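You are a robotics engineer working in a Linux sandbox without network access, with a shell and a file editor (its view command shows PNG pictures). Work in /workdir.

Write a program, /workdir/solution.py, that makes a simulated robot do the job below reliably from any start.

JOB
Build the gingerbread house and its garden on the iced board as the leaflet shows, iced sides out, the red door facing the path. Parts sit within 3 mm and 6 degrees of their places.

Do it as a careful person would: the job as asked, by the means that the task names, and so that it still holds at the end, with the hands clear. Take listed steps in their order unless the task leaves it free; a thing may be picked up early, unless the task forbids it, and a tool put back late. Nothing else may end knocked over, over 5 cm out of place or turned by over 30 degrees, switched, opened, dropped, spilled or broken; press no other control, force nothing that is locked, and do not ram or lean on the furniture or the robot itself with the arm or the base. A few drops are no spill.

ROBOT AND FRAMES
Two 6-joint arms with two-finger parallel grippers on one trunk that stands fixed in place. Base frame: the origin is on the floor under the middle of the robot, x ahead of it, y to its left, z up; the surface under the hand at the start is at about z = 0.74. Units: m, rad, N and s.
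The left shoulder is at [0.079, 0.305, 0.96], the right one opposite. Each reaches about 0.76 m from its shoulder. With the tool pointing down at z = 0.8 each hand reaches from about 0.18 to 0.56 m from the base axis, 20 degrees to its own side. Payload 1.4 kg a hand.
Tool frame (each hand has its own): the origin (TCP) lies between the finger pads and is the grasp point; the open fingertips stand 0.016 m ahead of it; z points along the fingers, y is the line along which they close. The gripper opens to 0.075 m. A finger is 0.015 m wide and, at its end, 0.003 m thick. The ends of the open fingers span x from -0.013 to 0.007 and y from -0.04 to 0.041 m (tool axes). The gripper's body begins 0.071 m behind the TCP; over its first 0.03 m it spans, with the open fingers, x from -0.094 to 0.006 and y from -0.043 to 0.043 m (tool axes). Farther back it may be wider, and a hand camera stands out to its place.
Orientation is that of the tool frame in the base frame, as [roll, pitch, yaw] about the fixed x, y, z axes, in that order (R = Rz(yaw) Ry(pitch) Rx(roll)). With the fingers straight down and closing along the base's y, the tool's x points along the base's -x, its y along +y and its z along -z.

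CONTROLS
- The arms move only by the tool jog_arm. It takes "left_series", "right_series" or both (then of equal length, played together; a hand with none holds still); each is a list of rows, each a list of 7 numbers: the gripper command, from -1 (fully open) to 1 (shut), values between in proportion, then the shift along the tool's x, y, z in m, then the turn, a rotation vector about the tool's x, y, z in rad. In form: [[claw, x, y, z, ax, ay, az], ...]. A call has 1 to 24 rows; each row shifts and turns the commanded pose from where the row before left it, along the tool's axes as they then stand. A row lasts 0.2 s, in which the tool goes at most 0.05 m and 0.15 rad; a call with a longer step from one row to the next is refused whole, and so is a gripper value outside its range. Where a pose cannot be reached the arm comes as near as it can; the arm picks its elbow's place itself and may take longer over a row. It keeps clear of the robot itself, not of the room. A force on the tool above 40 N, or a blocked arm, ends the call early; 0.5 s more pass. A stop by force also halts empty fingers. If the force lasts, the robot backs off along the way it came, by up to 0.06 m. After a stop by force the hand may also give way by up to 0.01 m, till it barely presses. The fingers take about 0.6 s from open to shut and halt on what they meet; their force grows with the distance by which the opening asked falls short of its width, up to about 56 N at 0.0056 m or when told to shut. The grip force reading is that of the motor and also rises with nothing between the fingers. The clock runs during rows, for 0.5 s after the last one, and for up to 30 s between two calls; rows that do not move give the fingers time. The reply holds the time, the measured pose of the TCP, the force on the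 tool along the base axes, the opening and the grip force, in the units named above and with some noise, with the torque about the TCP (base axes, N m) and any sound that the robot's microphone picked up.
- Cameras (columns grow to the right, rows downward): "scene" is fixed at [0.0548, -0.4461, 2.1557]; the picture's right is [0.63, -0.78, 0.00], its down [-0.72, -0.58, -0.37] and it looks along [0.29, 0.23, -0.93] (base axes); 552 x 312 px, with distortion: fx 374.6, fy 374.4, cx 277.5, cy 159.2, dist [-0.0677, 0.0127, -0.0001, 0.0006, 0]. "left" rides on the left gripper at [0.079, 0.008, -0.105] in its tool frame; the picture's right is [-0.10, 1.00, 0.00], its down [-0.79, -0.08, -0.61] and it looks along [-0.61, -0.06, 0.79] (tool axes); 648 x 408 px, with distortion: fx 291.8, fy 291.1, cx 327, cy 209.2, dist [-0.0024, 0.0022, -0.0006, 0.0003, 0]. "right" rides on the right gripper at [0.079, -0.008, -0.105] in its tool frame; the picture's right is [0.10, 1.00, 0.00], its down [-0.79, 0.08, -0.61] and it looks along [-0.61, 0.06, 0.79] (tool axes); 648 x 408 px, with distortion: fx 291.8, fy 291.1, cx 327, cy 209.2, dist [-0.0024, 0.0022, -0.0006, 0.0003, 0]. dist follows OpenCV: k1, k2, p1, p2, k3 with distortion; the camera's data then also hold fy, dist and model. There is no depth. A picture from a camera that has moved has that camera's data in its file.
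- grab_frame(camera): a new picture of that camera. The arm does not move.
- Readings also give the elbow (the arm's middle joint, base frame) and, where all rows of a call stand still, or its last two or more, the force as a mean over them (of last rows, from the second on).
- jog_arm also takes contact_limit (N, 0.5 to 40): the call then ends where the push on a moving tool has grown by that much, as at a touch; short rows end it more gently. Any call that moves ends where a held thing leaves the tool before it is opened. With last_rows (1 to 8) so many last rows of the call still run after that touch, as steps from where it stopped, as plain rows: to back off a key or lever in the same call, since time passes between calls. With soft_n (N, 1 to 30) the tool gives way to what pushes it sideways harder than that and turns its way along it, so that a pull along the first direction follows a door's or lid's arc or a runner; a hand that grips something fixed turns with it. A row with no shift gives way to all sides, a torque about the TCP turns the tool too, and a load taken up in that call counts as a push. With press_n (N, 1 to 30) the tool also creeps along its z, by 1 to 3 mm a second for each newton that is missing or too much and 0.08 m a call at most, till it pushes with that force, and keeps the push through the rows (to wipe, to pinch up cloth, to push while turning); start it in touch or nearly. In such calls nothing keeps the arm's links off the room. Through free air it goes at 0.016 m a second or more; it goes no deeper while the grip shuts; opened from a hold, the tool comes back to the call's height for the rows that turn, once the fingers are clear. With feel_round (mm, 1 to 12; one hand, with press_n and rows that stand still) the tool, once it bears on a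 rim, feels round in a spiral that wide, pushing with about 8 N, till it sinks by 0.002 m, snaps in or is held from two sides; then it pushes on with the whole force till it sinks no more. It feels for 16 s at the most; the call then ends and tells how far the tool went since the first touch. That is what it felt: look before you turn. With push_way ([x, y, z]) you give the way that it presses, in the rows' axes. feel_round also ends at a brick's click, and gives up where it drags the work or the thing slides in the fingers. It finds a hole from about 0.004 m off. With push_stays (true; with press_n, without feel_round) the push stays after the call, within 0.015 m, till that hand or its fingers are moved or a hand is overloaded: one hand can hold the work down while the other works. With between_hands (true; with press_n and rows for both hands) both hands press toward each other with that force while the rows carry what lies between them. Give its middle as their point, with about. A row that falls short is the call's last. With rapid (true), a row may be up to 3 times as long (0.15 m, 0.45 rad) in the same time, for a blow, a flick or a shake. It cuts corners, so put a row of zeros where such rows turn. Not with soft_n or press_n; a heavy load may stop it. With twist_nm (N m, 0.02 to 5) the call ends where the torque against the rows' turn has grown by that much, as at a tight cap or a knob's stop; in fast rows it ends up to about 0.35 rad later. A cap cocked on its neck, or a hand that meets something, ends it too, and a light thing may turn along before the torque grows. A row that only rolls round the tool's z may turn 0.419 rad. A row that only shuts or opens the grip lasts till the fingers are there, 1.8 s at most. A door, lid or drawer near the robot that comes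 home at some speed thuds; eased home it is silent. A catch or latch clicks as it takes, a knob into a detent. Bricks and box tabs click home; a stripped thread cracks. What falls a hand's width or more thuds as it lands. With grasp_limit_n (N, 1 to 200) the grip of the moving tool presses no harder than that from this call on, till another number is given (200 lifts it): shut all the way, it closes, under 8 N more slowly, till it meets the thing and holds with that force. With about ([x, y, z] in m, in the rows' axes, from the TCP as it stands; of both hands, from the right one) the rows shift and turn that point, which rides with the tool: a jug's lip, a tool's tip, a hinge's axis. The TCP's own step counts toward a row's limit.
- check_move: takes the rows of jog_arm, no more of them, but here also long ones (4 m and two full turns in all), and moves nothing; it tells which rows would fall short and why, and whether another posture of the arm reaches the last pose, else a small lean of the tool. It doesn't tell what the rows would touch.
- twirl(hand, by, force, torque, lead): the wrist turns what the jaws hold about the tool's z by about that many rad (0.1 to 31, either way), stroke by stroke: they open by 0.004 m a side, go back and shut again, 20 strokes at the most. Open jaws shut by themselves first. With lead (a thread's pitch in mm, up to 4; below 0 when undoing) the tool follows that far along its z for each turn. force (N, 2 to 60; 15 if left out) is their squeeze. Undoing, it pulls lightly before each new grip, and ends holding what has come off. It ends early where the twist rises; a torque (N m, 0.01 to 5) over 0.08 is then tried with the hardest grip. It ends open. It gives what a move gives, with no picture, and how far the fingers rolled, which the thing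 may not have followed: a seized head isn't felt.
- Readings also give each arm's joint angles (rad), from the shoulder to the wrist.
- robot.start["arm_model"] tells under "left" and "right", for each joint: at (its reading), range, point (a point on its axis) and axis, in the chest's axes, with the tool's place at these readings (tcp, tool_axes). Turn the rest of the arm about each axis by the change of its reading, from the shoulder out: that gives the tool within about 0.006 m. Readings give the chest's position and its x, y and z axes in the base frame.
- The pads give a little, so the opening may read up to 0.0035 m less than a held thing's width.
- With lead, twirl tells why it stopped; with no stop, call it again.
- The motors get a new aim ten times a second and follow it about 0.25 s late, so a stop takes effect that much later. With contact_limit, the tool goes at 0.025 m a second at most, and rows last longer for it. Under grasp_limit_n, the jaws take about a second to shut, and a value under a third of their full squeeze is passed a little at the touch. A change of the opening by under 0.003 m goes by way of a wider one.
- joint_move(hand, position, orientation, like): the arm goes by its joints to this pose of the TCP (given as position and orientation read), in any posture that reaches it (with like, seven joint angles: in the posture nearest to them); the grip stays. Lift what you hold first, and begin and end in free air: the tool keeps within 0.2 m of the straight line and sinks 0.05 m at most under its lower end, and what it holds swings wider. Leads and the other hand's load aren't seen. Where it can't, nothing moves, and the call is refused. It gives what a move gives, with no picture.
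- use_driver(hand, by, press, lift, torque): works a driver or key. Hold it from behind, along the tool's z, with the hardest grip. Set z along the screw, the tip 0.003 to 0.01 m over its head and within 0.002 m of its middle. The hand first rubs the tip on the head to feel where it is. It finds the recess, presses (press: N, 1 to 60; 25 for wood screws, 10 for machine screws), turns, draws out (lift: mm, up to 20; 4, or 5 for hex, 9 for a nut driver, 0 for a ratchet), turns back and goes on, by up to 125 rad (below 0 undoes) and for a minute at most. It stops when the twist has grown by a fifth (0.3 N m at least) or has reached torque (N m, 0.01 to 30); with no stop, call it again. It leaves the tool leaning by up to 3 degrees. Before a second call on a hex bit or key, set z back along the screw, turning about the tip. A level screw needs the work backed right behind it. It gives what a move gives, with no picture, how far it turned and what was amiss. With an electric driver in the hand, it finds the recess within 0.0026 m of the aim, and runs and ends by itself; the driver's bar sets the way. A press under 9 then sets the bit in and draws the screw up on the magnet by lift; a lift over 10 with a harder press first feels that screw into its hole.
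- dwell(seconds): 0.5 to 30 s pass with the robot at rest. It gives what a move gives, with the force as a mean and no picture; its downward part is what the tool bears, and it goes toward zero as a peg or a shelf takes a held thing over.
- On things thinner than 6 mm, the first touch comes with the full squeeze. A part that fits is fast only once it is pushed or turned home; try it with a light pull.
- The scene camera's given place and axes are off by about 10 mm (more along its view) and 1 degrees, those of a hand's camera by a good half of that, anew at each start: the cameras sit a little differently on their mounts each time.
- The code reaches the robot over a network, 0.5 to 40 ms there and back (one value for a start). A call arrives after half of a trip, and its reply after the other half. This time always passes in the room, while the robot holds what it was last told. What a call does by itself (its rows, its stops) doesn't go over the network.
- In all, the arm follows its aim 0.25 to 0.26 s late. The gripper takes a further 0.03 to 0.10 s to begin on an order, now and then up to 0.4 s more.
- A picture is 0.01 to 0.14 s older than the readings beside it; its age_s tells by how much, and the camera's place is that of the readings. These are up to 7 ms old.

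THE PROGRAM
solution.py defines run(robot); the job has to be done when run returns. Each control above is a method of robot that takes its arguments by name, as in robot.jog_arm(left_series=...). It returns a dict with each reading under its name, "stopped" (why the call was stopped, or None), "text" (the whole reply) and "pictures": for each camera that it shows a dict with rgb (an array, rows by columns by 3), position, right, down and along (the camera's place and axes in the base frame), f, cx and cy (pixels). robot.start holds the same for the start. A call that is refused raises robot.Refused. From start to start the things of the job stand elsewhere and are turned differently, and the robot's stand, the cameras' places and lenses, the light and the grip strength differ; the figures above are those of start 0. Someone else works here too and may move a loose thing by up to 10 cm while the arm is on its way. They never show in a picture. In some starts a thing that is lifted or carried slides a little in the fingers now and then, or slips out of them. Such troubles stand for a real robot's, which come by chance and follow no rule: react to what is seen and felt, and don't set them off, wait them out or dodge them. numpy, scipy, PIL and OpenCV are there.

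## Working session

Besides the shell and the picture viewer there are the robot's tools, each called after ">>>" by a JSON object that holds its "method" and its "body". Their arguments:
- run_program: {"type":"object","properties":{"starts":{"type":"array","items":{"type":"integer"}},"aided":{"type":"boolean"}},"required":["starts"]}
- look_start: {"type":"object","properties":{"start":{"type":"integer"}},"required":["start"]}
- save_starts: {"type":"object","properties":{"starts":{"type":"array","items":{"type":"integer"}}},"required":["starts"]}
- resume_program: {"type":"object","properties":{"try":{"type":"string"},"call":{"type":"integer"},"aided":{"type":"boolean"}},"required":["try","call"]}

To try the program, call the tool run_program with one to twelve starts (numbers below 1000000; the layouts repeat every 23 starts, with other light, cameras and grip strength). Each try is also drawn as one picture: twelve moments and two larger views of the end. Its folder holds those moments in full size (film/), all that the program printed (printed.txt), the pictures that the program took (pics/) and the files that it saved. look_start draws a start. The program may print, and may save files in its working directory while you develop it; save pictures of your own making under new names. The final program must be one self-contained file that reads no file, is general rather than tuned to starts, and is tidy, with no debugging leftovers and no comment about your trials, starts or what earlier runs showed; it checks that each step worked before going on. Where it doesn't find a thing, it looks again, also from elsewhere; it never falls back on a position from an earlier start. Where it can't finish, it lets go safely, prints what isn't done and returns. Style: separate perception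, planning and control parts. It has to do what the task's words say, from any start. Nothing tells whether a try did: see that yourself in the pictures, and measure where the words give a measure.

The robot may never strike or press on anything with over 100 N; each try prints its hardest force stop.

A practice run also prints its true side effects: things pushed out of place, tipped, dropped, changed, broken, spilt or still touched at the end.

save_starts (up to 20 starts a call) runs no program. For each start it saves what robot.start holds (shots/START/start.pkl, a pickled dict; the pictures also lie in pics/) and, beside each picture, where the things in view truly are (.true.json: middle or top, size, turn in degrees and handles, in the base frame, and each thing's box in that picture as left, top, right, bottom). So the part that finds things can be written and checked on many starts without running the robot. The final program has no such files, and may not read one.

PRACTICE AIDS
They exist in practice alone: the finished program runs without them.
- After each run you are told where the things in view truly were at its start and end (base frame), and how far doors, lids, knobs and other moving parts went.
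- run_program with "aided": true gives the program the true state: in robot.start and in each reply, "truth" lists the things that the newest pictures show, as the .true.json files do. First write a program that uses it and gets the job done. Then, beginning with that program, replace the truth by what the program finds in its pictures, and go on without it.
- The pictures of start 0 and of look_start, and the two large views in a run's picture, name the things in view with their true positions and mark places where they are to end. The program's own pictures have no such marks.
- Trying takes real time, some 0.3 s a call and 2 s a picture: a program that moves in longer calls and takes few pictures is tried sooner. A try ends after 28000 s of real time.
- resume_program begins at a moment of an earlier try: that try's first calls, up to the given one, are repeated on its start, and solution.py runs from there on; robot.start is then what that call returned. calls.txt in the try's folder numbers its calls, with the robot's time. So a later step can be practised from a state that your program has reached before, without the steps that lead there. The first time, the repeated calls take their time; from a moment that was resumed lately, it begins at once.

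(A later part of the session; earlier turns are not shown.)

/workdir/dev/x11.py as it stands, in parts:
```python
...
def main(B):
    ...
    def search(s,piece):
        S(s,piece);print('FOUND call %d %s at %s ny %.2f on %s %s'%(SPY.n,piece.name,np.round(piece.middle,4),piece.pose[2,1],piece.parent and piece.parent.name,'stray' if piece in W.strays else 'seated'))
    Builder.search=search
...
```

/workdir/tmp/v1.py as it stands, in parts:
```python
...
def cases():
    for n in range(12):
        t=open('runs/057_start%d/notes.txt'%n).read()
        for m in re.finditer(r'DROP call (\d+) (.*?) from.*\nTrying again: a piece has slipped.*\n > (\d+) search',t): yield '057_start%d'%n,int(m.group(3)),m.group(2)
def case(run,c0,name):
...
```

>>> {"method": "run_program", "body": {"starts": [12,13,14,15,16,17,18,19,20,21,22,23], "aided": true}}

```text
start 12: the program ran to its end; ended at 905 s after 432 calls; force stops 0; side effects: none; picture: runs/059_start12/film.png
truly, at the start (base frame, m): gingerbread door gable middle [0.408, 0.36, 0.806], turned -74.0 degrees; gingerbread window gable middle [0.446, 0.224, 0.806], turned -74.0 degrees; gingerbread side wall middle [0.304, 0.331, 0.775], turned -74.0 degrees; gingerbread side wall middle [0.342, 0.194, 0.775], turned -74.0 degrees; gingerbread roof panel middle [0.356, 0.346, 0.79], turned -74.0 degrees; gingerbread roof panel middle [0.394, 0.209, 0.79], turned -74.0 degrees; peppermint stick middle [0.613, -0.374, 0.771], turned -5.0 degrees; tall gingerbread tree middle [0.569, -0.292, 0.791], turned -95.0 degrees; small gingerbread tree middle [0.563, -0.366, 0.781], turned -95.0 degrees; gingerbread fence middle [0.516, -0.286, 0.769], turned -95.0 degrees; gingerbread fence middle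 [0.509, -0.364, 0.769], turned -95.0 degrees; candy cane middle [0.504, -0.428, 0.784], turned -95.0 degrees; candy cane middle [0.557, -0.443, 0.784], turned -95.0 degrees; wall panel rack middle [0.375, 0.277, 0.749], turned -74.0 degrees; garden piece rack middle [0.561, -0.37, 0.755], turned -95.0 degrees
truly, at the end (base frame, m): gingerbread door gable middle [0.408, 0.36, 0.806], turned -74.0 degrees; gingerbread window gable middle [0.447, 0.224, 0.806], turned -74.0 degrees; gingerbread side wall middle [0.543, -0.007, 0.795], turned 180.0 degrees; gingerbread roof panel middle [0.356, 0.346, 0.79], turned -74.0 degrees; gingerbread roof panel middle [0.428, 0.104, 0.767], turned -115.0 degrees; peppermint stick middle [0.613, -0.374, 0.771], turned -5.0 degrees; tall gingerbread tree middle [0.46, 0.038, 0.799], turned -91.0 degrees; small gingerbread tree middle [0.563, -0.366, 0.781], turned -95.0 degrees; gingerbread fence middle [0.516, -0.286, 0.769], turned -95.0 degrees; gingerbread fence middle [0.413, 0.008, 0.777], turned 90.0 degrees; candy cane middle [0.451, -0.005, 0.792], turned 90.0 degrees; candy cane middle [0.557, -0.443, 0.784], turned -95.0 degrees; wall panel rack middle [0.375, 0.277, 0.749], turned -74.0 degrees; iced house board middle [0.505, -0.05, 0.753], turned -90.0 degrees

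start 13: the program ran to its end; ended at 829 s after 351 calls; force stops 0; side effects: gb cane is still touched; picture: runs/059_start13/film.png
truly, at the start (base frame, m): gingerbread door gable middle [0.475, 0.388, 0.806], turned -65.0 degrees; gingerbread window gable middle [0.535, 0.259, 0.806], turned -65.0 degrees; gingerbread side wall middle [0.377, 0.342, 0.775], turned -65.0 degrees; gingerbread side wall middle [0.437, 0.214, 0.775], turned -65.0 degrees; gingerbread roof panel middle [0.426, 0.365, 0.79], turned -65.0 degrees; gingerbread roof panel middle [0.486, 0.236, 0.79], turned -65.0 degrees; peppermint stick middle [0.503, -0.372, 0.771], turned -4.0 degrees; tall gingerbread tree middle [0.459, -0.291, 0.791], turned -94.0 degrees; small gingerbread tree middle [0.454, -0.364, 0.781], turned -94.0 degrees; gingerbread fence middle [0.406, -0.285, 0.769], turned -94.0 degrees; gingerbread fence middle [0.4, -0.362, 0.769], turned -94.0 degrees; candy cane middle [0.395, -0.427, 0.784], turned -94.0 degrees; candy cane middle [0.448, -0.441, 0.784], turned -94.0 degrees; wall panel rack middle [0.456, 0.301, 0.749], turned -65.0 degrees; garden piece rack middle [0.452, -0.368, 0.755], turned -94.0 degrees
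truly, at the end (base frame, m): gingerbread door gable middle [0.494, -0.049, 0.815], turned -90.0 degrees; gingerbread window gable middle [0.58, -0.051, 0.815], turned 90.0 degrees; gingerbread side wall middle [0.377, 0.342, 0.775], turned -65.0 degrees; gingerbread side wall middle [0.437, 0.213, 0.775], turned -65.0 degrees; gingerbread roof panel middle [0.426, 0.365, 0.79], turned -65.0 degrees; gingerbread roof panel middle [0.482, 0.234, 0.79], turned -65.0 degrees; peppermint stick middle [0.29, -0.033, 0.746], turned 60.0 degrees; tall gingerbread tree middle [0.459, -0.291, 0.791], turned -94.0 degrees; small gingerbread tree middle [0.46, -0.138, 0.789], turned -90.0 degrees; gingerbread fence middle [0.406, -0.284, 0.769], turned -94.0 degrees; gingerbread fence middle [0.4, -0.362, 0.769], turned -94.0 degrees; candy cane middle [0.451, -0.008, 0.848], turned 89.0 degrees; candy cane middle [0.448, -0.441, 0.784], turned -94.0 degrees; iced house board middle [0.505, -0.05, 0.753], turned -90.0 degrees; wall panel rack middle [0.456, 0.301, 0.749], turned -65.0 degrees; garden piece rack middle [0.451, -0.368, 0.755], turned -94.0 degrees

start 14: the program ran to its end; ended at 813 s after 377 calls; force stops 1, the hardest at 40 N; side effects: gb roof broken; picture: runs/059_start14/film.png
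truly, at the start (base frame, m): gingerbread door gable middle [0.461, 0.336, 0.806], turned -97.0 degrees; gingerbread window gable middle [0.445, 0.195, 0.806], turned -97.0 degrees; gingerbread side wall middle [0.354, 0.348, 0.775], turned -97.0 degrees; gingerbread side wall middle [0.337, 0.207, 0.775], turned -97.0 degrees; gingerbread roof panel middle [0.407, 0.342, 0.79], turned -97.0 degrees; gingerbread roof panel middle [0.391, 0.201, 0.79], turned -97.0 degrees; peppermint stick middle [0.427, -0.332, 0.771], turned -4.0 degrees; tall gingerbread tree middle [0.383, -0.251, 0.791], turned -94.0 degrees; small gingerbread tree middle [0.378, -0.325, 0.781], turned -94.0 degrees; gingerbread fence middle [0.329, -0.245, 0.769], turned -94.0 degrees; gingerbread fence middle [0.324, -0.323, 0.769], turned -94.0 degrees; candy cane middle [0.319, -0.388, 0.784], turned -94.0 degrees; candy cane middle [0.372, -0.401, 0.784], turned -94.0 degrees; wall panel rack middle [0.399, 0.272, 0.749], turned -97.0 degrees; garden piece rack middle [0.376, -0.329, 0.755], turned -94.0 degrees
truly, at the end (base frame, m): gingerbread door gable middle [0.463, 0.336, 0.806], turned -96.0 degrees; gingerbread window gable middle [0.441, 0.195, 0.806], turned -96.0 degrees; gingerbread side wall middle [0.31, -0.065, 0.743], turned -6.0 degrees; gingerbread side wall middle [0.348, 0.522, 0.743], turned 78.0 degrees; gingerbread roof panel middle [0.409, 0.342, 0.79], turned -96.0 degrees; gingerbread roof panel middle [-7.75, 2.756, -60.0], turned -180.0 degrees; peppermint stick middle [0.427, -0.332, 0.771], turned -4.0 degrees; tall gingerbread tree middle [0.46, 0.038, 0.799], turned -91.0 degrees; small gingerbread tree middle [0.378, -0.325, 0.781], turned -94.0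 degrees; gingerbread fence middle [0.413, 0.008, 0.777], turned -90.0 degrees; gingerbread fence middle [0.324, -0.323, 0.769], turned -94.0 degrees; candy cane middle [0.44, 0.022, 0.77], turned 30.0 degrees; candy cane middle [0.386, -0.412, 0.762], turned -151.0 degrees; iced house board middle [0.505, -0.05, 0.753], turned -90.0 degrees; garden piece rack middle [0.375, -0.329, 0.755], turned -94.0 degrees; gingerbread leaflet middle [0.751, -0.273, 0.873], turned -87.0 degrees

start 15: the program ran to its end; ended at 974 s after 503 calls; force stops 0; side effects: gb roof broken; gb tree small is still touched; picture: runs/059_start15/film.png
truly, at the start (base frame, m): gingerbread door gable middle [0.431, 0.365, 0.806], turned -82.0 degrees; gingerbread window gable middle [0.452, 0.225, 0.806], turned -82.0 degrees; gingerbread side wall middle [0.325, 0.35, 0.775], turned -82.0 degrees; gingerbread side wall middle [0.345, 0.209, 0.775], turned -82.0 degrees; gingerbread roof panel middle [0.378, 0.357, 0.79], turned -82.0 degrees; gingerbread roof panel middle [0.399, 0.217, 0.79], turned -82.0 degrees; peppermint stick middle [0.52, -0.383, 0.771], turned -3.0 degrees; tall gingerbread tree middle [0.474, -0.302, 0.791], turned -93.0 degrees; small gingerbread tree middle [0.47, -0.376, 0.781], turned -93.0 degrees; gingerbread fence middle [0.421, -0.297, 0.769], turned -93.0 degrees; gingerbread fence middle [0.416, -0.375, 0.769], turned -93.0 degrees; candy cane middle [0.412, -0.44, 0.784], turned -93.0 degrees; candy cane middle [0.466, -0.453, 0.784], turned -93.0 degrees; wall panel rack middle [0.388, 0.287, 0.749], turned -82.0 degrees; iced house board middle [0.505, -0.05, 0.753], turned -90.0 degrees; garden piece rack middle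 [0.468, -0.38, 0.755], turned -93.0 degrees
truly, at the end (base frame, m): gingerbread door gable middle [0.431, 0.365, 0.806], turned -82.0 degrees; gingerbread window gable middle [0.452, 0.225, 0.806], turned -82.0 degrees; gingerbread side wall middle [0.543, -0.009, 0.795], turned 180.0 degrees; gingerbread roof panel middle [0.378, 0.357, 0.79], turned -82.0 degrees; gingerbread roof panel middle [-7.759, 2.815, -59.96], turned -142.0 degrees; peppermint stick middle [0.52, -0.383, 0.771], turned -4.0 degrees; tall gingerbread tree middle [0.46, 0.037, 0.799], turned 90.0 degrees; small gingerbread tree middle [0.461, -0.237, 0.795], turned -93.0 degrees; gingerbread fence middle [0.413, 0.008, 0.777], turned 90.0 degrees; gingerbread fence middle [0.417, -0.375, 0.769], turned -94.0 degrees; candy cane middle [0.451, -0.005, 0.792], turned 89.0 degrees; candy cane middle [0.466, -0.453, 0.784], turned -94.0 degrees; garden piece rack middle [0.468, -0.38, 0.755], turned -94.0 degrees; iced house board middle [0.505, -0.05, 0.753], turned -90.0 degrees; gingerbread leaflet middle [0.801, -0.263, 0.873], turned -88.0 degrees; wall panel rack middle [0.388, 0.287, 0.749], turned -82.0 degrees

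start 16: the program ran to its end; ended at 724 s after 313 calls; force stops 1, the hardest at 40 N; side effects: gb ridge on the floor; gb front broken; picture: runs/059_start16/film.png
truly, at the start (base frame, m): gingerbread door gable middle [0.564, 0.227, 0.806], turned -113.0 degrees; gingerbread window gable middle [0.509, 0.096, 0.806], turned -113.0 degrees; gingerbread side wall middle [0.465, 0.269, 0.775], turned -113.0 degrees; gingerbread side wall middle [0.41, 0.138, 0.775], turned -113.0 degrees; gingerbread roof panel middle [0.515, 0.248, 0.79], turned -113.0 degrees; gingerbread roof panel middle [0.46, 0.117, 0.79], turned -113.0 degrees; peppermint stick middle [0.553, -0.478, 0.771], turned 3.0 degrees; tall gingerbread tree middle [0.499, -0.403, 0.791], turned -87.0 degrees; small gingerbread tree middle [0.502, -0.477, 0.781], turned -87.0 degrees; gingerbread fence middle [0.445, -0.403, 0.769], turned -87.0 degrees; gingerbread fence middle [0.449, -0.481, 0.769], turned -87.0 degrees; candy cane middle [0.452, -0.546, 0.784], turned -87.0 degrees; candy cane middle [0.506, -0.553, 0.784], turned -87.0 degrees; wall panel rack middle [0.487, 0.182, 0.749], turned -113.0 degrees; garden piece rack middle [0.501, -0.481, 0.755], turned -87.0 degrees
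truly, at the end (base frame, m): gingerbread door gable middle [-7.695, -0.252, -60.0], turned 175.0 degrees; gingerbread window gable middle [0.509, 0.096, 0.806], turned -113.0 degrees; gingerbread side wall middle [0.465, 0.269, 0.775], turned -113.0 degrees; gingerbread side wall middle [0.41, 0.138, 0.775], turned -113.0 degrees; gingerbread roof panel middle [0.515, 0.248, 0.79], turned -113.0 degrees; gingerbread roof panel middle [0.46, 0.117, 0.79], turned -113.0 degrees; tall gingerbread tree middle [0.499, -0.403, 0.791], turned -87.0 degrees; small gingerbread tree middle [0.51, -0.238, 0.789], turned -91.0 degrees; gingerbread fence middle [0.445, -0.403, 0.769], turned -87.0 degrees; gingerbread fence middle [0.449, -0.481, 0.769], turned -87.0 degrees; candy cane middle [0.501, -0.105, 0.792], turned 89.0 degrees; candy cane middle [0.506, -0.553, 0.784], turned -87.0 degrees; wall panel rack middle [0.487, 0.182, 0.749], turned -113.0 degrees

start 17: the program ran to its end; ended at 942 s after 478 calls; force stops 0; side effects: gb wall broken; gb tree tall is still touched; picture: runs/059_start17/film.png
truly, at the start (base frame, m): gingerbread door gable middle [0.557, 0.309, 0.806], turned -74.0 degrees; gingerbread window gable middle [0.595, 0.172, 0.806], turned -74.0 degrees; gingerbread side wall middle [0.453, 0.28, 0.775], turned -74.0 degrees; gingerbread side wall middle [0.491, 0.143, 0.775], turned -74.0 degrees; gingerbread roof panel middle [0.505, 0.295, 0.79], turned -74.0 degrees; gingerbread roof panel middle [0.543, 0.158, 0.79], turned -74.0 degrees; peppermint stick middle [0.596, -0.403, 0.771], turned -14.0 degrees; tall gingerbread tree middle [0.566, -0.315, 0.791], turned -104.0 degrees; small gingerbread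 tree middle [0.548, -0.387, 0.781], turned -104.0 degrees; gingerbread fence middle [0.514, -0.3, 0.769], turned -104.0 degrees; gingerbread fence middle [0.495, -0.375, 0.769], turned -104.0 degrees; candy cane middle [0.48, -0.438, 0.784], turned -104.0 degrees; candy cane middle [0.529, -0.461, 0.784], turned -104.0 degrees; wall panel rack middle [0.524, 0.226, 0.749], turned -74.0 degrees; garden piece rack middle [0.545, -0.39, 0.755], turned -104.0 degrees
truly, at the end (base frame, m): gingerbread door gable middle [0.556, 0.309, 0.806], turned -74.0 degrees; gingerbread window gable middle [0.595, 0.172, 0.806], turned -74.0 degrees; gingerbread side wall middle [-7.7, 3.751, -59.971], turned -164.0 degrees; gingerbread side wall middle [0.491, 0.144, 0.775], turned -74.0 degrees; gingerbread roof panel middle [0.505, 0.295, 0.79], turned -74.0 degrees; gingerbread roof panel middle [0.543, 0.158, 0.79], turned -74.0 degrees; peppermint stick middle [0.596, -0.403, 0.771], turned -14.0 degrees; tall gingerbread tree middle [0.331, 0.107, 0.892], turned -159.0 degrees; small gingerbread tree middle [0.549, -0.387, 0.781], turned -104.0 degrees; gingerbread fence middle [0.515, -0.3, 0.769], turned -104.0 degrees; gingerbread fence middle [0.496, -0.375, 0.769], turned -104.0 degrees; candy cane middle [0.48, -0.438, 0.784], turned -104.0 degrees; candy cane middle [0.53, -0.461, 0.784], turned -104.0 degrees; wall panel rack middle [0.524, 0.226, 0.749], turned -74.0 degrees; iced house board middle [0.555, -0.1, 0.753], turned -90.0 degrees

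start 18: the program ran to its end; ended at 700 s after 412 calls; force stops 0; side effects: gb wall broken; picture: runs/059_start18/film.png
truly, at the start (base frame, m): gingerbread door gable middle [0.543, 0.357, 0.806], turned -68.0 degrees; gingerbread window gable middle [0.597, 0.225, 0.806], turned -68.0 degrees; gingerbread side wall middle [0.443, 0.316, 0.775], turned -68.0 degrees; gingerbread side wall middle [0.497, 0.184, 0.775], turned -68.0 degrees; gingerbread roof panel middle [0.493, 0.336, 0.79], turned -68.0 degrees; gingerbread roof panel middle [0.547, 0.205, 0.79], turned -68.0 degrees; peppermint stick middle [0.568, -0.37, 0.771], turned -23.0 degrees; tall gingerbread tree middle [0.552, -0.279, 0.791], turned -113.0 degrees; small gingerbread tree middle [0.523, -0.347, 0.781], turned -113.0 degrees; gingerbread fence middle [0.503, -0.256, 0.769], turned -113.0 degrees; gingerbread fence middle [0.473, -0.327, 0.769], turned -113.0 degrees; candy cane middle [0.447, -0.387, 0.784], turned -113.0 degrees; candy cane middle [0.493, -0.417, 0.784], turned -113.0 degrees; wall panel rack middle [0.52, 0.27, 0.749], turned -68.0 degrees; garden piece rack middle [0.52, -0.35, 0.755], turned -113.0 degrees
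truly, at the end (base frame, m): gingerbread door gable middle [0.543, 0.357, 0.806], turned -68.0 degrees; gingerbread window gable middle [0.597, 0.225, 0.806], turned -68.0 degrees; gingerbread side wall middle [-7.75, 3.801, -59.971], turned -152.0 degrees; gingerbread side wall middle [0.537, -0.009, 0.795], turned 180.0 degrees; gingerbread roof panel middle [0.493, 0.336, 0.79], turned -68.0 degrees; gingerbread roof panel middle [0.547, 0.205, 0.79], turned -68.0 degrees; peppermint stick middle [0.568, -0.37, 0.771], turned -23.0 degrees; tall gingerbread tree middle [0.552, -0.279, 0.791], turned -113.0 degrees; small gingerbread tree middle [0.523, -0.347, 0.781], turned -113.0 degrees; gingerbread fence middle [0.503, -0.256, 0.769], turned -113.0 degrees; gingerbread fence middle [0.41, 0.007, 0.783], turned -90.0 degrees; candy cane middle [0.447, -0.387, 0.784], turned -113.0 degrees; candy cane middle [0.451, -0.005, 0.792], turned 89.0 degrees; iced house board middle [0.505, -0.05, 0.753], turned -90.0 degrees; garden piece rack middle [0.52, -0.35, 0.755], turned -113.0 degrees; wall panel rack middle [0.52, 0.271, 0.749], turned -68.0 degrees

start 19: the program ran to its end; ended at 869 s after 420 calls; force stops 0; side effects: none; picture: runs/059_start19/film.png
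truly, at the start (base frame, m): gingerbread door gable middle [0.476, 0.324, 0.806], turned -105.0 degrees; gingerbread window gable middle [0.439, 0.187, 0.806], turned -105.0 degrees; gingerbread side wall middle [0.372, 0.353, 0.775], turned -105.0 degrees; gingerbread side wall middle [0.334, 0.216, 0.775], turned -105.0 degrees; gingerbread roof panel middle [0.424, 0.338, 0.79], turned -105.0 degrees; gingerbread roof panel middle [0.386, 0.202, 0.79], turned -105.0 degrees; peppermint stick middle [0.574, -0.386, 0.771], turned -4.0 degrees; tall gingerbread tree middle [0.529, -0.305, 0.791], turned -94.0 degrees; small gingerbread tree middle [0.524, -0.379, 0.781], turned -94.0 degrees; gingerbread fence middle [0.475, -0.3, 0.769], turned -94.0 degrees; gingerbread fence middle [0.47, -0.377, 0.769], turned -94.0 degrees; candy cane middle [0.466, -0.442, 0.784], turned -94.0 degrees; candy cane middle [0.519, -0.456, 0.784], turned -94.0 degrees; wall panel rack middle [0.405, 0.27, 0.749], turned -105.0 degrees; garden piece rack middle [0.522, -0.383, 0.755], turned -94.0 degrees; iced house board middle [0.555, -0.05, 0.753], turned -90.0 degrees
truly, at the end (base frame, m): gingerbread door gable middle [0.476, 0.324, 0.806], turned -105.0 degrees; gingerbread window gable middle [0.439, 0.187, 0.806], turned -105.0 degrees; gingerbread side wall middle [0.307, 0.05, 0.743], turned 177.0 degrees; gingerbread side wall middle [0.307, -0.333, 0.743], turned 122.0 degrees; gingerbread roof panel middle [0.424, 0.338, 0.79], turned -105.0 degrees; gingerbread roof panel middle [0.386, 0.202, 0.79], turned -105.0 degrees; peppermint stick middle [0.574, -0.386, 0.771], turned -4.0 degrees; tall gingerbread tree middle [0.382, 0.099, 0.743], turned -99.0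 degrees; small gingerbread tree middle [0.524, -0.379, 0.781], turned -94.0 degrees; gingerbread fence middle [0.463, 0.008, 0.777], turned 91.0 degrees; gingerbread fence middle [0.47, -0.377, 0.769], turned -94.0 degrees; candy cane middle [0.498, -0.005, 0.792], turned 105.0 degrees; candy cane middle [0.519, -0.456, 0.784], turned -94.0 degrees; wall panel rack middle [0.405, 0.27, 0.749], turned -105.0 degrees; iced house board middle [0.555, -0.05, 0.753], turned -90.0 degrees

start 20: the program ran to its end; ended at 855 s after 380 calls; force stops 0; side effects: none; picture: runs/059_start20/film.png
truly, at the start (base frame, m): gingerbread door gable middle [0.626, 0.291, 0.806], turned -100.0 degrees; gingerbread window gable middle [0.602, 0.152, 0.806], turned -100.0 degrees; gingerbread side wall middle [0.52, 0.31, 0.775], turned -100.0 degrees; gingerbread side wall middle [0.496, 0.17, 0.775], turned -100.0 degrees; gingerbread roof panel middle [0.573, 0.301, 0.79], turned -100.0 degrees; gingerbread roof panel middle [0.549, 0.161, 0.79], turned -100.0 degrees; peppermint stick middle [0.476, -0.377, 0.771], turned 8.0 degrees; tall gingerbread tree middle [0.415, -0.307, 0.791], turned -82.0 degrees; small gingerbread tree middle [0.426, -0.38, 0.781], turned -82.0 degrees; gingerbread fence middle [0.362, -0.313, 0.769], turned -82.0 degrees; gingerbread fence middle [0.372, -0.39, 0.769], turned -82.0 degrees; candy cane middle [0.382, -0.454, 0.784], turned -82.0 degrees; candy cane middle [0.436, -0.456, 0.784], turned -82.0 degrees; garden piece rack middle [0.424, -0.384, 0.755], turned -82.0 degrees; iced house board middle [0.505, -0.1, 0.753], turned -90.0 degrees; wall panel rack middle [0.561, 0.231, 0.749], turned -100.0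 degrees
truly, at the end (base frame, m): gingerbread door gable middle [0.626, 0.291, 0.806], turned -100.0 degrees; gingerbread window gable middle [0.386, 0.314, 0.743], turned 162.0 degrees; gingerbread side wall middle [0.52, 0.31, 0.775], turned -100.0 degrees; gingerbread side wall middle [0.541, -0.058, 0.795], turned 180.0 degrees; gingerbread roof panel middle [0.573, 0.301, 0.79], turned -100.0 degrees; gingerbread roof panel middle [0.548, 0.161, 0.79], turned -100.0 degrees; peppermint stick middle [0.288, -0.056, 0.746], turned 60.0 degrees; tall gingerbread tree middle [0.415, -0.307, 0.791], turned -82.0 degrees; small gingerbread tree middle [0.426, -0.38, 0.781], turned -82.0 degrees; gingerbread fence middle [0.398, -0.047, 0.788], turned -90.0 degrees; gingerbread fence middle [0.373, -0.39, 0.769], turned -82.0 degrees; candy cane middle [0.451, -0.055, 0.792], turned 89.0 degrees; candy cane middle [0.436, -0.456, 0.784], turned -82.0 degrees; garden piece rack middle [0.424, -0.385, 0.755], turned -82.0 degrees

start 21: the program ran to its end; ended at 854 s after 488 calls; force stops 0; side effects: gb wall broken; gb tree tall is still touched; picture: runs/059_start21/film.png
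truly, at the start (base frame, m): gingerbread door gable middle [0.443, 0.328, 0.806], turned -109.0 degrees; gingerbread window gable middle [0.396, 0.194, 0.806], turned -109.0 degrees; gingerbread side wall middle [0.341, 0.364, 0.775], turned -109.0 degrees; gingerbread side wall middle [0.294, 0.23, 0.775], turned -109.0 degrees; gingerbread roof panel middle [0.392, 0.346, 0.79], turned -109.0 degrees; gingerbread roof panel middle [0.345, 0.212, 0.79], turned -109.0 degrees; peppermint stick middle [0.547, -0.378, 0.771], turned -31.0 degrees; tall gingerbread tree middle [0.544, -0.286, 0.791], turned -121.0 degrees; small gingerbread tree middle [0.506, -0.349, 0.781], turned -121.0 degrees; gingerbread fence middle [0.499, -0.256, 0.769], turned -121.0 degrees; gingerbread fence middle [0.459, -0.323, 0.769], turned -121.0 degrees; candy cane middle [0.426, -0.379, 0.784], turned -121.0 degrees; candy cane middle [0.467, -0.415, 0.784], turned -121.0 degrees; wall panel rack middle [0.368, 0.279, 0.749], turned -109.0 degrees; garden piece rack middle [0.502, -0.352, 0.755], turned -121.0 degrees; iced house board middle [0.505, -0.05, 0.753], turned -90.0 degrees
truly, at the end (base frame, m): gingerbread window gable middle [0.396, 0.194, 0.806], turned -109.0 degrees; gingerbread side wall middle [-7.75, 3.804, -59.971], turned 140.0 degrees; gingerbread side wall middle [0.539, -0.008, 0.795], turned -180.0 degrees; gingerbread roof panel middle [0.345, 0.212, 0.79], turned -109.0 degrees; peppermint stick middle [0.547, -0.378, 0.771], turned -31.0 degrees; tall gingerbread tree middle [0.459, 0.036, 0.814], turned -90.0 degrees; small gingerbread tree middle [0.506, -0.349, 0.781], turned -121.0 degrees; gingerbread fence middle [0.499, -0.256, 0.769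], turned -121.0 degrees; gingerbread fence middle [0.413, 0.008, 0.777], turned 89.0 degrees; candy cane middle [0.426, -0.379, 0.784], turned -121.0 degrees; candy cane middle [0.467, -0.415, 0.784], turned -121.0 degrees; iced house board middle [0.505, -0.05, 0.753], turned -90.0 degrees; wall panel rack middle [0.368, 0.279, 0.749], turned -109.0 degrees; garden piece rack middle [0.503, -0.352, 0.755], turned -121.0 degrees

start 22: the program ran to its end; ended at 900 s after 442 calls; force stops 0; side effects: gb back broken; picture: runs/059_start22/film.png
truly, at the start (base frame, m): gingerbread door gable middle [0.453, 0.333, 0.806], turned -78.0 degrees; gingerbread window gable middle [0.483, 0.194, 0.806], turned -78.0 degrees; gingerbread side wall middle [0.348, 0.31, 0.775], turned -78.0 degrees; gingerbread side wall middle [0.378, 0.171, 0.775], turned -78.0 degrees; gingerbread roof panel middle [0.401, 0.322, 0.79], turned -78.0 degrees; gingerbread roof panel middle [0.431, 0.183, 0.79], turned -78.0 degrees; peppermint stick middle [0.581, -0.426, 0.771], turned -24.0 degrees; tall gingerbread tree middle [0.568, -0.334, 0.791], turned -114.0 degrees; small gingerbread tree middle [0.537, -0.402, 0.781], turned -114.0 degrees; gingerbread fence middle [0.519, -0.31, 0.769], turned -114.0 degrees; gingerbread fence middle [0.487, -0.382, 0.769], turned -114.0 degrees; candy cane middle [0.46, -0.441, 0.784], turned -114.0 degrees; candy cane middle [0.506, -0.472, 0.784], turned -114.0 degrees; wall panel rack middle [0.416, 0.252, 0.749], turned -78.0 degrees; garden piece rack middle [0.534, -0.405, 0.755], turned -114.0 degrees
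truly, at the end (base frame, m): gingerbread door gable middle [0.5, -0.101, 0.815], turned -90.0 degrees; gingerbread window gable middle [-7.793, 0.765, -59.982], turned 73.0 degrees; gingerbread side wall middle [0.348, 0.31, 0.775], turned -78.0 degrees; gingerbread side wall middle [0.54, -0.058, 0.795], turned -180.0 degrees; gingerbread roof panel middle [0.4, 0.322, 0.79], turned -78.0 degrees; gingerbread roof panel middle [0.43, 0.183, 0.79], turned -78.0 degrees; peppermint stick middle [0.339, -0.36, 0.746], turned 37.0 degrees; tall gingerbread tree middle [0.567, -0.334, 0.791], turned -114.0 degrees; small gingerbread tree middle [0.46, -0.189, 0.789], turned -90.0 degrees; gingerbread fence middle [0.519, -0.31, 0.769], turned -114.0 degrees; gingerbread fence middle [0.413, -0.041, 0.784], turned -88.0 degrees; candy cane middle [0.451, -0.055, 0.792], turned 89.0 degrees; candy cane middle [0.506, -0.472, 0.784], turned -114.0 degrees; iced house board middle [0.505, -0.1, 0.753], turned -90.0 degrees; garden piece rack middle [0.534, -0.405, 0.755], turned -114.0 degrees; wall panel rack middle [0.415, 0.252, 0.749], turned -78.0 degrees

start 23: the program ran to its end; ended at 868 s after 424 calls; force stops 0; side effects: gb front broken; picture: runs/059_start23/film.png
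truly, at the start (base frame, m): gingerbread door gable middle [0.61, 0.251, 0.806], turned -103.0 degrees; gingerbread window gable middle [0.579, 0.113, 0.806], turned -103.0 degrees; gingerbread side wall middle [0.504, 0.275, 0.775], turned -103.0 degrees; gingerbread side wall middle [0.473, 0.136, 0.775], turned -103.0 degrees; gingerbread roof panel middle [0.557, 0.263, 0.79], turned -103.0 degrees; gingerbread roof panel middle [0.526, 0.124, 0.79], turned -103.0 degrees; peppermint stick middle [0.432, -0.462, 0.771], turned -14.0 degrees; tall gingerbread tree middle [0.403, -0.374, 0.791], turned -104.0 degrees; small gingerbread tree middle [0.385, -0.446, 0.781], turned -104.0 degrees; gingerbread fence middle [0.351, -0.359, 0.769], turned -104.0 degrees; gingerbread fence middle [0.332, -0.434, 0.769], turned -104.0 degrees; candy cane middle [0.316, -0.497, 0.784], turned -104.0 degrees; candy cane middle [0.366, -0.52, 0.784], turned -104.0 degrees; garden piece rack middle [0.382, -0.449, 0.755], turned -104.0 degrees; iced house board middle [0.505, -0.15, 0.753], turned -90.0 degrees; wall panel rack middle [0.541, 0.194, 0.749], turned -103.0 degrees
truly, at the end (base frame, m): gingerbread door gable middle [-7.751, -0.3, -59.952], turned -90.0 degrees; gingerbread window gable middle [0.524, 0.122, 0.806], turned -99.0 degrees; gingerbread side wall middle [0.439, 0.279, 0.775], turned -100.0 degrees; gingerbread side wall middle [0.542, -0.107, 0.795], turned -180.0 degrees; gingerbread roof panel middle [0.489, 0.271, 0.79], turned -99.0 degrees; gingerbread roof panel middle [0.303, -0.364, 0.755], turned -104.0 degrees; peppermint stick middle [0.491, -0.351, 0.746], turned -140.0 degrees; tall gingerbread tree middle [0.46, -0.062,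 0.799], turned -91.0 degrees; small gingerbread tree middle [0.46, -0.238, 0.789], turned -91.0 degrees; gingerbread fence middle [0.353, -0.359, 0.769], turned -104.0 degrees; gingerbread fence middle [0.333, -0.434, 0.769], turned -104.0 degrees; candy cane middle [0.452, -0.105, 0.792], turned 90.0 degrees; candy cane middle [0.366, -0.52, 0.784], turned -104.0 degrees; iced house board middle [0.505, -0.15, 0.753], turned -90.0 degrees; garden piece rack middle [0.382, -0.449, 0.755], turned -104.0 degrees; wall panel rack middle [0.481, 0.2, 0.749], turned -99.0 degrees
```

```bash
cd /workdir; for n in 12 13 14 15 16 17 18 19 20 21 22 23; do echo "--- $n"; grep -E "^DROP|^FOUND|^RESULT|Trying again|crash|STOPPED|pinch" runs/059_start$n/notes.txt | grep -v "slipped out" | sed 's/.*Trying again: /  T:/; s/DROP call/D/; s/FOUND call/F/; s/RESULT/ =>/; s/ calls / c/; s/ mishaps / m/' | cut -c1-95 | uniq -c | awk '{c=$1; $1=""; printf "%s%s |", $0, (c>1?" x"c:"")} /=>/{print ""}'; echo; done
```

```text
--- 12
 D 29 cane from [ 0.45 -0.13 0.85] | F 41 cane at [ 0.48 -0.13 0.78] ny 0.98 on board stray | 53 pinch right 7.7 -> 3.9 mm 0.1 N | T:the right hand missed the cane. | F 67 cane at [ 0.48 -0.13 0.77] ny 1.00 on board stray | => cane ok c105 m2 |
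 D 138 wall from [0.46 0.07 0.9 ] | F 151 wall at [0.43 0.09 0.76] ny 0.93 on board stray | 162 pinch right 58.0 -> 57.3 mm 10.9 N | => wall ok c71 m1 |
 F 202 junk at [0.34 0.53 0.75] ny 1.00 on None stray | D 223 fence from [0.41 0.01 0.83] | F 235 fence at [0.41 0.01 0.78] ny -0.01 on board stray | 246 pinch left 60.0 -> 59.8 mm 8.0 N | => fence ok c120 m1 |
 D 328 wall from [0.54 0. 0.89] | F 343 wall at [0.54 0. 0.8 ] ny -0.00 on board seated | => wall ok c33 m1 |
 D 363 tall tree from [0.45 0.05 0.82] | => tall tree ok c46 m0 |
 D 415 roof from [0.39 0.14 0.87] | F 428 roof at [0.42 0.11 0.77] ny -1.00 on board stray | T:no way to bring the left roof to its place. |
--- 13
 D 27 small tree from [ 0.45 -0.14 0.84] | F 39 small tree at [ 0.45 -0.14 0.79] ny 0.00 on board seated | => small tree ok c29 m1 |
 D 60 door gable from [ 0.49 -0.05 0.86] | => door gable ok c35 m0 |
 D 94 stick from [ 0.53 -0.05 0.93] | F 107 stick at [ 0.54 -0.03 0.77] ny 0.94 on board stray | T:no way to bring the ridge to its place. | F 118 stick at [ 0.54 -0.03 0.77] ny -0.93 on board stray | T:no way to bring the ridge to its place. | F 129 stick at [ 0.54 -0.03 0.77] ny -0.98 on board stray | => stick ok c73 m3 |
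 !! call 149 STOPPED stopped in row 15 (right hand): the held thing left the tool; the command | D 176 window gable from [0.49 0.3 0.91] | F 188 window gable at [0.48 0.26 0.81] ny 0.66 on panel rack stray | T:the left hand does not get round the window gable. | F 210 window gable at [0.48 0.27 0.81] ny 0.65 on panel rack stray | => window gable ok c131 m2 |
 D 304 cane from [ 0.36 -0.39 0.88] | F 315 cane at [ 0.36 -0.42 0.76] ny -0.90 on garden rack stray |
--- 14
 D 27 cane from [ 0.37 -0.39 0.9 ] | F 38 cane at [ 0.38 -0.41 0.76] ny -1.00 on garden rack stray | T:the hands cannot meet. x4 | => cane FAILED c43 m5 |
 D 77 wall from [0.34 0.19 0.87] | F 90 wall at [0.34 0.19 0.79] ny -0.17 on panel rack stray | => wall ok c50 m1 |
 F 119 junk at [0.35 0.53 0.75] ny -1.00 on None stray | D 137 fence from [0.42 0.01 0.83] | F 149 fence at [0.42 0.01 0.78] ny 0.01 on board seated | => fence ok c41 m1 |
 D 167 wall from [0.48 0.17 0.94] | F 178 wall at [0.52 0.2 0.8 ] ny -0.00 on None stray | => wall ok c61 m1 |
 F 228 junk at [ 0.31 -0.06 0.74] ny -1.00 on None stray | D 245 tall tree from [ 0.39 -0.25 0.83] | => tall tree ok c48 m0 |
 D 294 roof from [0.4 0.19 0.81] | F 338 roof at [ 0.54 -0.05 0.77] ny -1.00 on board stray | !! call 349 STOPPED stopped in row 2 (left hand): the force on the tool passed its limit at 4 | !! call 349 heard: crash | T:the left arm was stopped: stopped in row 2 (left hand): the force on the tool passed its li | => roof CRASH c88 m1 |
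 D 372 cane from [ 0.46 -0.01 0.85] |
--- 15
 D 28 wall from [ 0.54 -0.01 0.91] | F 42 wall at [ 0.54 -0.01 0.79] ny 0.01 on board seated | => wall ok c92 m1 |
 D 120 fence from [0.41 0.01 0.83] | F 132 fence at [0.43 0.01 0.77] ny 1.00 on board stray | 142 pinch right 60.0 -> 59.5 mm 7.2 N | => fence ok c79 m1 |
 D 201 wall from [0.4 0.15 0.89] | F 212 wall at [0.39 0.16 0.79] ny 0.00 on panel rack stray | => wall ok c46 m1 |
 F 243 junk at [0.37 0.49 0.75] ny -1.00 on None stray | D 260 tall tree from [0.46 0.04 0.85] | F 273 tall tree at [0.46 0.04 0.8 ] ny 0.00 on board stray | => tall tree ok c78 m1 |
 !! call 332 heard: crash | D 333 roof from [0.46 0.09 0.91] | => roof CRASH c23 m1 |
 D 353 cane from [ 0.36 -0.46 0.88] | F 365 cane at [ 0.42 -0.55 0.74] ny 1.00 on None stray | => cane ok c125 m1 |
 D 477 small tree from [ 0.46 -0.24 0.86] | F 488 small tree at [ 0.46 -0.24 0.77] ny -0.00 on garden rack stray |
--- 16
 D 29 cane from [ 0.52 -0.13 0.85] | F 41 cane at [ 0.53 -0.1 0.77] ny 1.00 on board stray | => cane ok c91 m1 |
 D 118 small tree from [ 0.52 -0.47 0.81] | => small tree ok c38 m0 |
 D 182 door gable from [0.35 0. 0.84] | F 196 door gable at [ 0.37 -0.06 0.75] ny 1.00 on None stray | 208 pinch left 12.7 -> 13.6 mm 8.4 N | !! call 213 STOPPED stopped in row 11 (left hand): the held thing left the tool; the commande | F 228 door gable at [ 0.34 -0.05 0.74] ny 1.00 on None stray | !! call 240 STOPPED stopped in row 2 (left hand): the force on the tool passed its limit at 4 | !! call 240 heard: crash | T:the left arm was stopped: stopped in row 2 (left hand): the force on the tool passed its li | => door gable CRASH c103 m3 |
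 D 264 stick from [ 0.61 -0.17 0.91] | F 278 stick at [ 0.64 -0.02 0.77] ny -0.17 on board stray | => stick ok c52 m1 |

--- 17
 !! call 45 heard: crash | D 46 wall from [ 0.55 -0.01 0.89] | => wall CRASH c36 m1 |
 D 65 tall tree from [ 0.51 -0.02 0.84] | F 79 tall tree at [0.52 0.04 0.78] ny -0.00 on board stray |
--- 18
 D 29 cane from [ 0.49 -0.42 0.81] | F 42 cane at [ 0.44 -0.47 0.74] ny 0.98 on garden rack stray | => cane ok c87 m1 |
 !! call 134 heard: crash | D 135 wall from [0.47 0.04 0.92] | => wall CRASH c38 m1 |
 D 153 fence from [0.42 0.01 0.83] | F 167 fence at [0.42 0. 0.78] ny 0.02 on board stray | T:the left fence does not go in. | T:no way to bring the left fence to its place. x3 | => fence FAILED c233 m5 |
 D 407 wall from [ 0.54 -0.01 0.9 ] |
--- 19
 D 28 cane from [ 0.45 -0.46 0.86] | F 40 cane at [ 0.38 -0.47 0.75] ny -0.99 on None stray | => cane ok c87 m1 |
 D 119 wall from [0.57 0.03 0.91] | F 132 wall at [0.56 0.03 0.79] ny 0.00 on board stray | => wall ok c52 m1 |
 F 164 junk at [ 0.32 -0.33 0.74] ny 1.00 on None stray | D 181 fence from [0.47 0.01 0.83] | F 194 fence at [0.49 0.01 0.77] ny 1.00 on board stray | 205 pinch right 60.0 -> 59.2 mm 6.9 N | => fence ok c97 m1 |
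 D 268 wall from [0.6 0. 0.91] | F 282 wall at [0.6 0.04 0.77] ny 1.00 on board stray | 297 pinch left 58.0 -> 57.5 mm 5.9 N | => wall ok c89 m1 |
 F 357 junk at [0.31 0.05 0.75] ny -1.00 on None stray | D 412 tall tree from [0.34 0.08 0.9 ] |
--- 20
 D 50 window gable from [ 0.33 -0.08 0.86] | F 64 window gable at [ 0.27 -0.1 0.75] ny -1.00 on None stray | 76 pinch left 12.7 -> 13.5 mm 7.9 N | T:the window gable cannot be made out in the fingers. x3 | !! call 95 STOPPED stopped in row 24 (left hand): the held thing left the tool; the commanded | => window gable FAILED c88 m5 |
 D 116 stick from [ 0.53 -0.09 0.93] | F 129 stick at [0.53 0.01 0.77] ny -0.25 on board stray | => stick ok c47 m1 |
 F 160 junk at [ 0.28 -0.05 0.75] ny -0.23 on None stray | D 177 cane from [ 0.35 -0.41 0.96] | F 188 cane at [ 0.25 -0.43 0.74] ny -0.99 on None stray | T:no way to bring the left cane to its place. | F 198 cane at [ 0.25 -0.43 0.74] ny -1.00 on None stray | T:the right arm cannot get there. | F 220 cane at [ 0.25 -0.43 0.74] ny -1.00 on None stray | => cane ok c144 m3 |
 D 318 wall from [ 0.53 -0.05 0.9 ] | F 330 wall at [ 0.52 -0.05 0.79] ny -0.01 on board seated | => wall ok c61 m1 |
 D 374 fence from [ 0.39 -0.06 0.84] |
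--- 21
 D 31 wall from [ 0.53 -0.01 0.9 ] | F 43 wall at [ 0.53 -0.01 0.79] ny -0.00 on board seated | => wall ok c54 m1 |
 D 83 fence from [ 0.44 -0.2 0.86] | F 94 fence at [ 0.44 -0.27 0.76] ny -0.88 on garden rack stray | T:no way to bring the left fence to its place. | F 104 fence at [ 0.45 -0.27 0.76] ny 0.88 on garden rack stray | T:no way to bring the left fence to its place. | F 114 fence at [ 0.45 -0.27 0.76] ny 0.93 on garden rack stray | 130 pinch right 60.0 -> 59.5 mm 7.2 N | => fence ok c126 m3 |
 !! call 208 heard: crash | D 209 wall from [0.4 0.06 0.94] | => wall CRASH c19 m1 |
 D 231 tall tree from [0.45 0.04 0.85] | F 245 tall tree at [0.47 0.1 0.76] ny -0.94 on board stray | 256 pinch left 40.2 -> 39.3 mm 7.4 N | T:the left tree does not go in. |
--- 22
 D 28 small tree from [ 0.52 -0.4 0.81] | F 39 small tree at [ 0.47 -0.46 0.77] ny -0.04 on garden rack stray | T:the left hand does not see the small tree. | => small tree ok c140 m2 |
 D 171 door gable from [ 0.5 -0.08 0.86] | => door gable ok c36 m0 |
 D 212 stick from [ 0.51 -0.14 0.96] | F 225 stick at [ 0.51 -0.2 0.77] ny 0.62 on board stray | => stick ok c51 m1 |
 F 254 junk at [ 0.33 -0.36 0.75] ny 0.65 on None stray | !! call 275 heard: crash | D 275 window gable from [0.31 0.05 1.01] | T:the window gable cannot be made out in the fingers. | => window gable CRASH c36 m1 |
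 D 304 cane from [ 0.44 -0.06 0.84] | F 317 cane at [ 0.42 -0.04 0.77] ny -1.00 on board stray | => cane ok c102 m1 |
 D 407 wall from [ 0.53 -0.06 0.91] | F 420 wall at [ 0.53 -0.06 0.79] ny -0.00 on board seated | => wall ok c39 m1 |
 D 437 fence from [ 0.4 -0.04 0.83] |
--- 23
 D 30 wall from [ 0.54 -0.1 0.9 ] | F 42 wall at [ 0.54 -0.11 0.79] ny -0.01 on board seated | => wall ok c32 m1 |
 D 59 tall tree from [ 0.46 -0.06 0.85] | => tall tree ok c30 m0 |
 D 94 roof from [ 0.54 -0.08 0.88] | F 106 roof at [ 0.54 -0.01 0.76] ny 0.90 on board stray | 117 pinch right 16.7 -> 16.3 mm 8.3 N | => roof ok c92 m1 |
 F 179 junk at [ 0.3 -0.36 0.76] ny -0.96 on garden rack stray | D 198 cane from [ 0.45 -0.1 0.85] | F 210 cane at [ 0.44 -0.07 0.77] ny -1.00 on board stray | => cane ok c101 m1 |
 D 287 small tree from [ 0.46 -0.26 0.84] | T:the small tree cannot be made out in the fingers. x2 | => small tree ok c55 m2 |
 !! call 397 heard: crash | D 398 door gable from [ 0.42 -0.17 0.91] | => door gable CRASH c75 m1 |
 D 418 stick from [ 0.51 -0.32 0.87] |
```

```bash
cd /workdir && wc -l src/*.py && ls runs | tail -15 && cat dev/build.py
```

```text
   158 src/10_geometry.py
   221 src/20_shape.py
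   369 src/30_kit.py
   620 src/40_vision.py
   205 src/50_arm.py
   297 src/55_world.py
   383 src/60_plan.py
   164 src/62_paths.py
   163 src/70_motion.py
   614 src/80_task.py
  3194 total
058_start122
058_start123
058_start124
059_start12
059_start13
059_start14
059_start15
059_start16
059_start17
059_start18
059_start19
059_start20
059_start21
059_start22
059_start23
"""build.py EXPERIMENT [TRY CALL] : writes solution.py with hooks; build.py final"""
import sys,glob,pickle,zlib,base64
s=''.join(open(f).read() for f in sorted(glob.glob('/workdir/src/*.py')))
if sys.argv[1]!='final':
    s+=open('/workdir/dev/hooks.py').read()+open('/workdir/dev/'+sys.argv[1]+'.py').read()
    if len(sys.argv)>2:
        L=pickle.loads(zlib.decompress(open('/workdir/runs/%s/log.pkl'%sys.argv[2],'rb').read()));c=int(sys.argv[3])
        st=L.get('start')
        if st is None:
            st=pickle.load(open('/workdir/shots/%s/start.pkl'%sys.argv[2].split('start')[1],'rb'))
            for p in st['pictures'].values(): p['rgb']=p['rgb'].shape
        s+='\nCALL0=%d\nSTATE=%r\n'%(c,base64.b64encode(zlib.compress(pickle.dumps((st,L['states'][c])))).decode())
compile(s,'solution.py','exec');open('/workdir/solution.py','w').write(s);print(len(s.split('\n')),'lines')
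```

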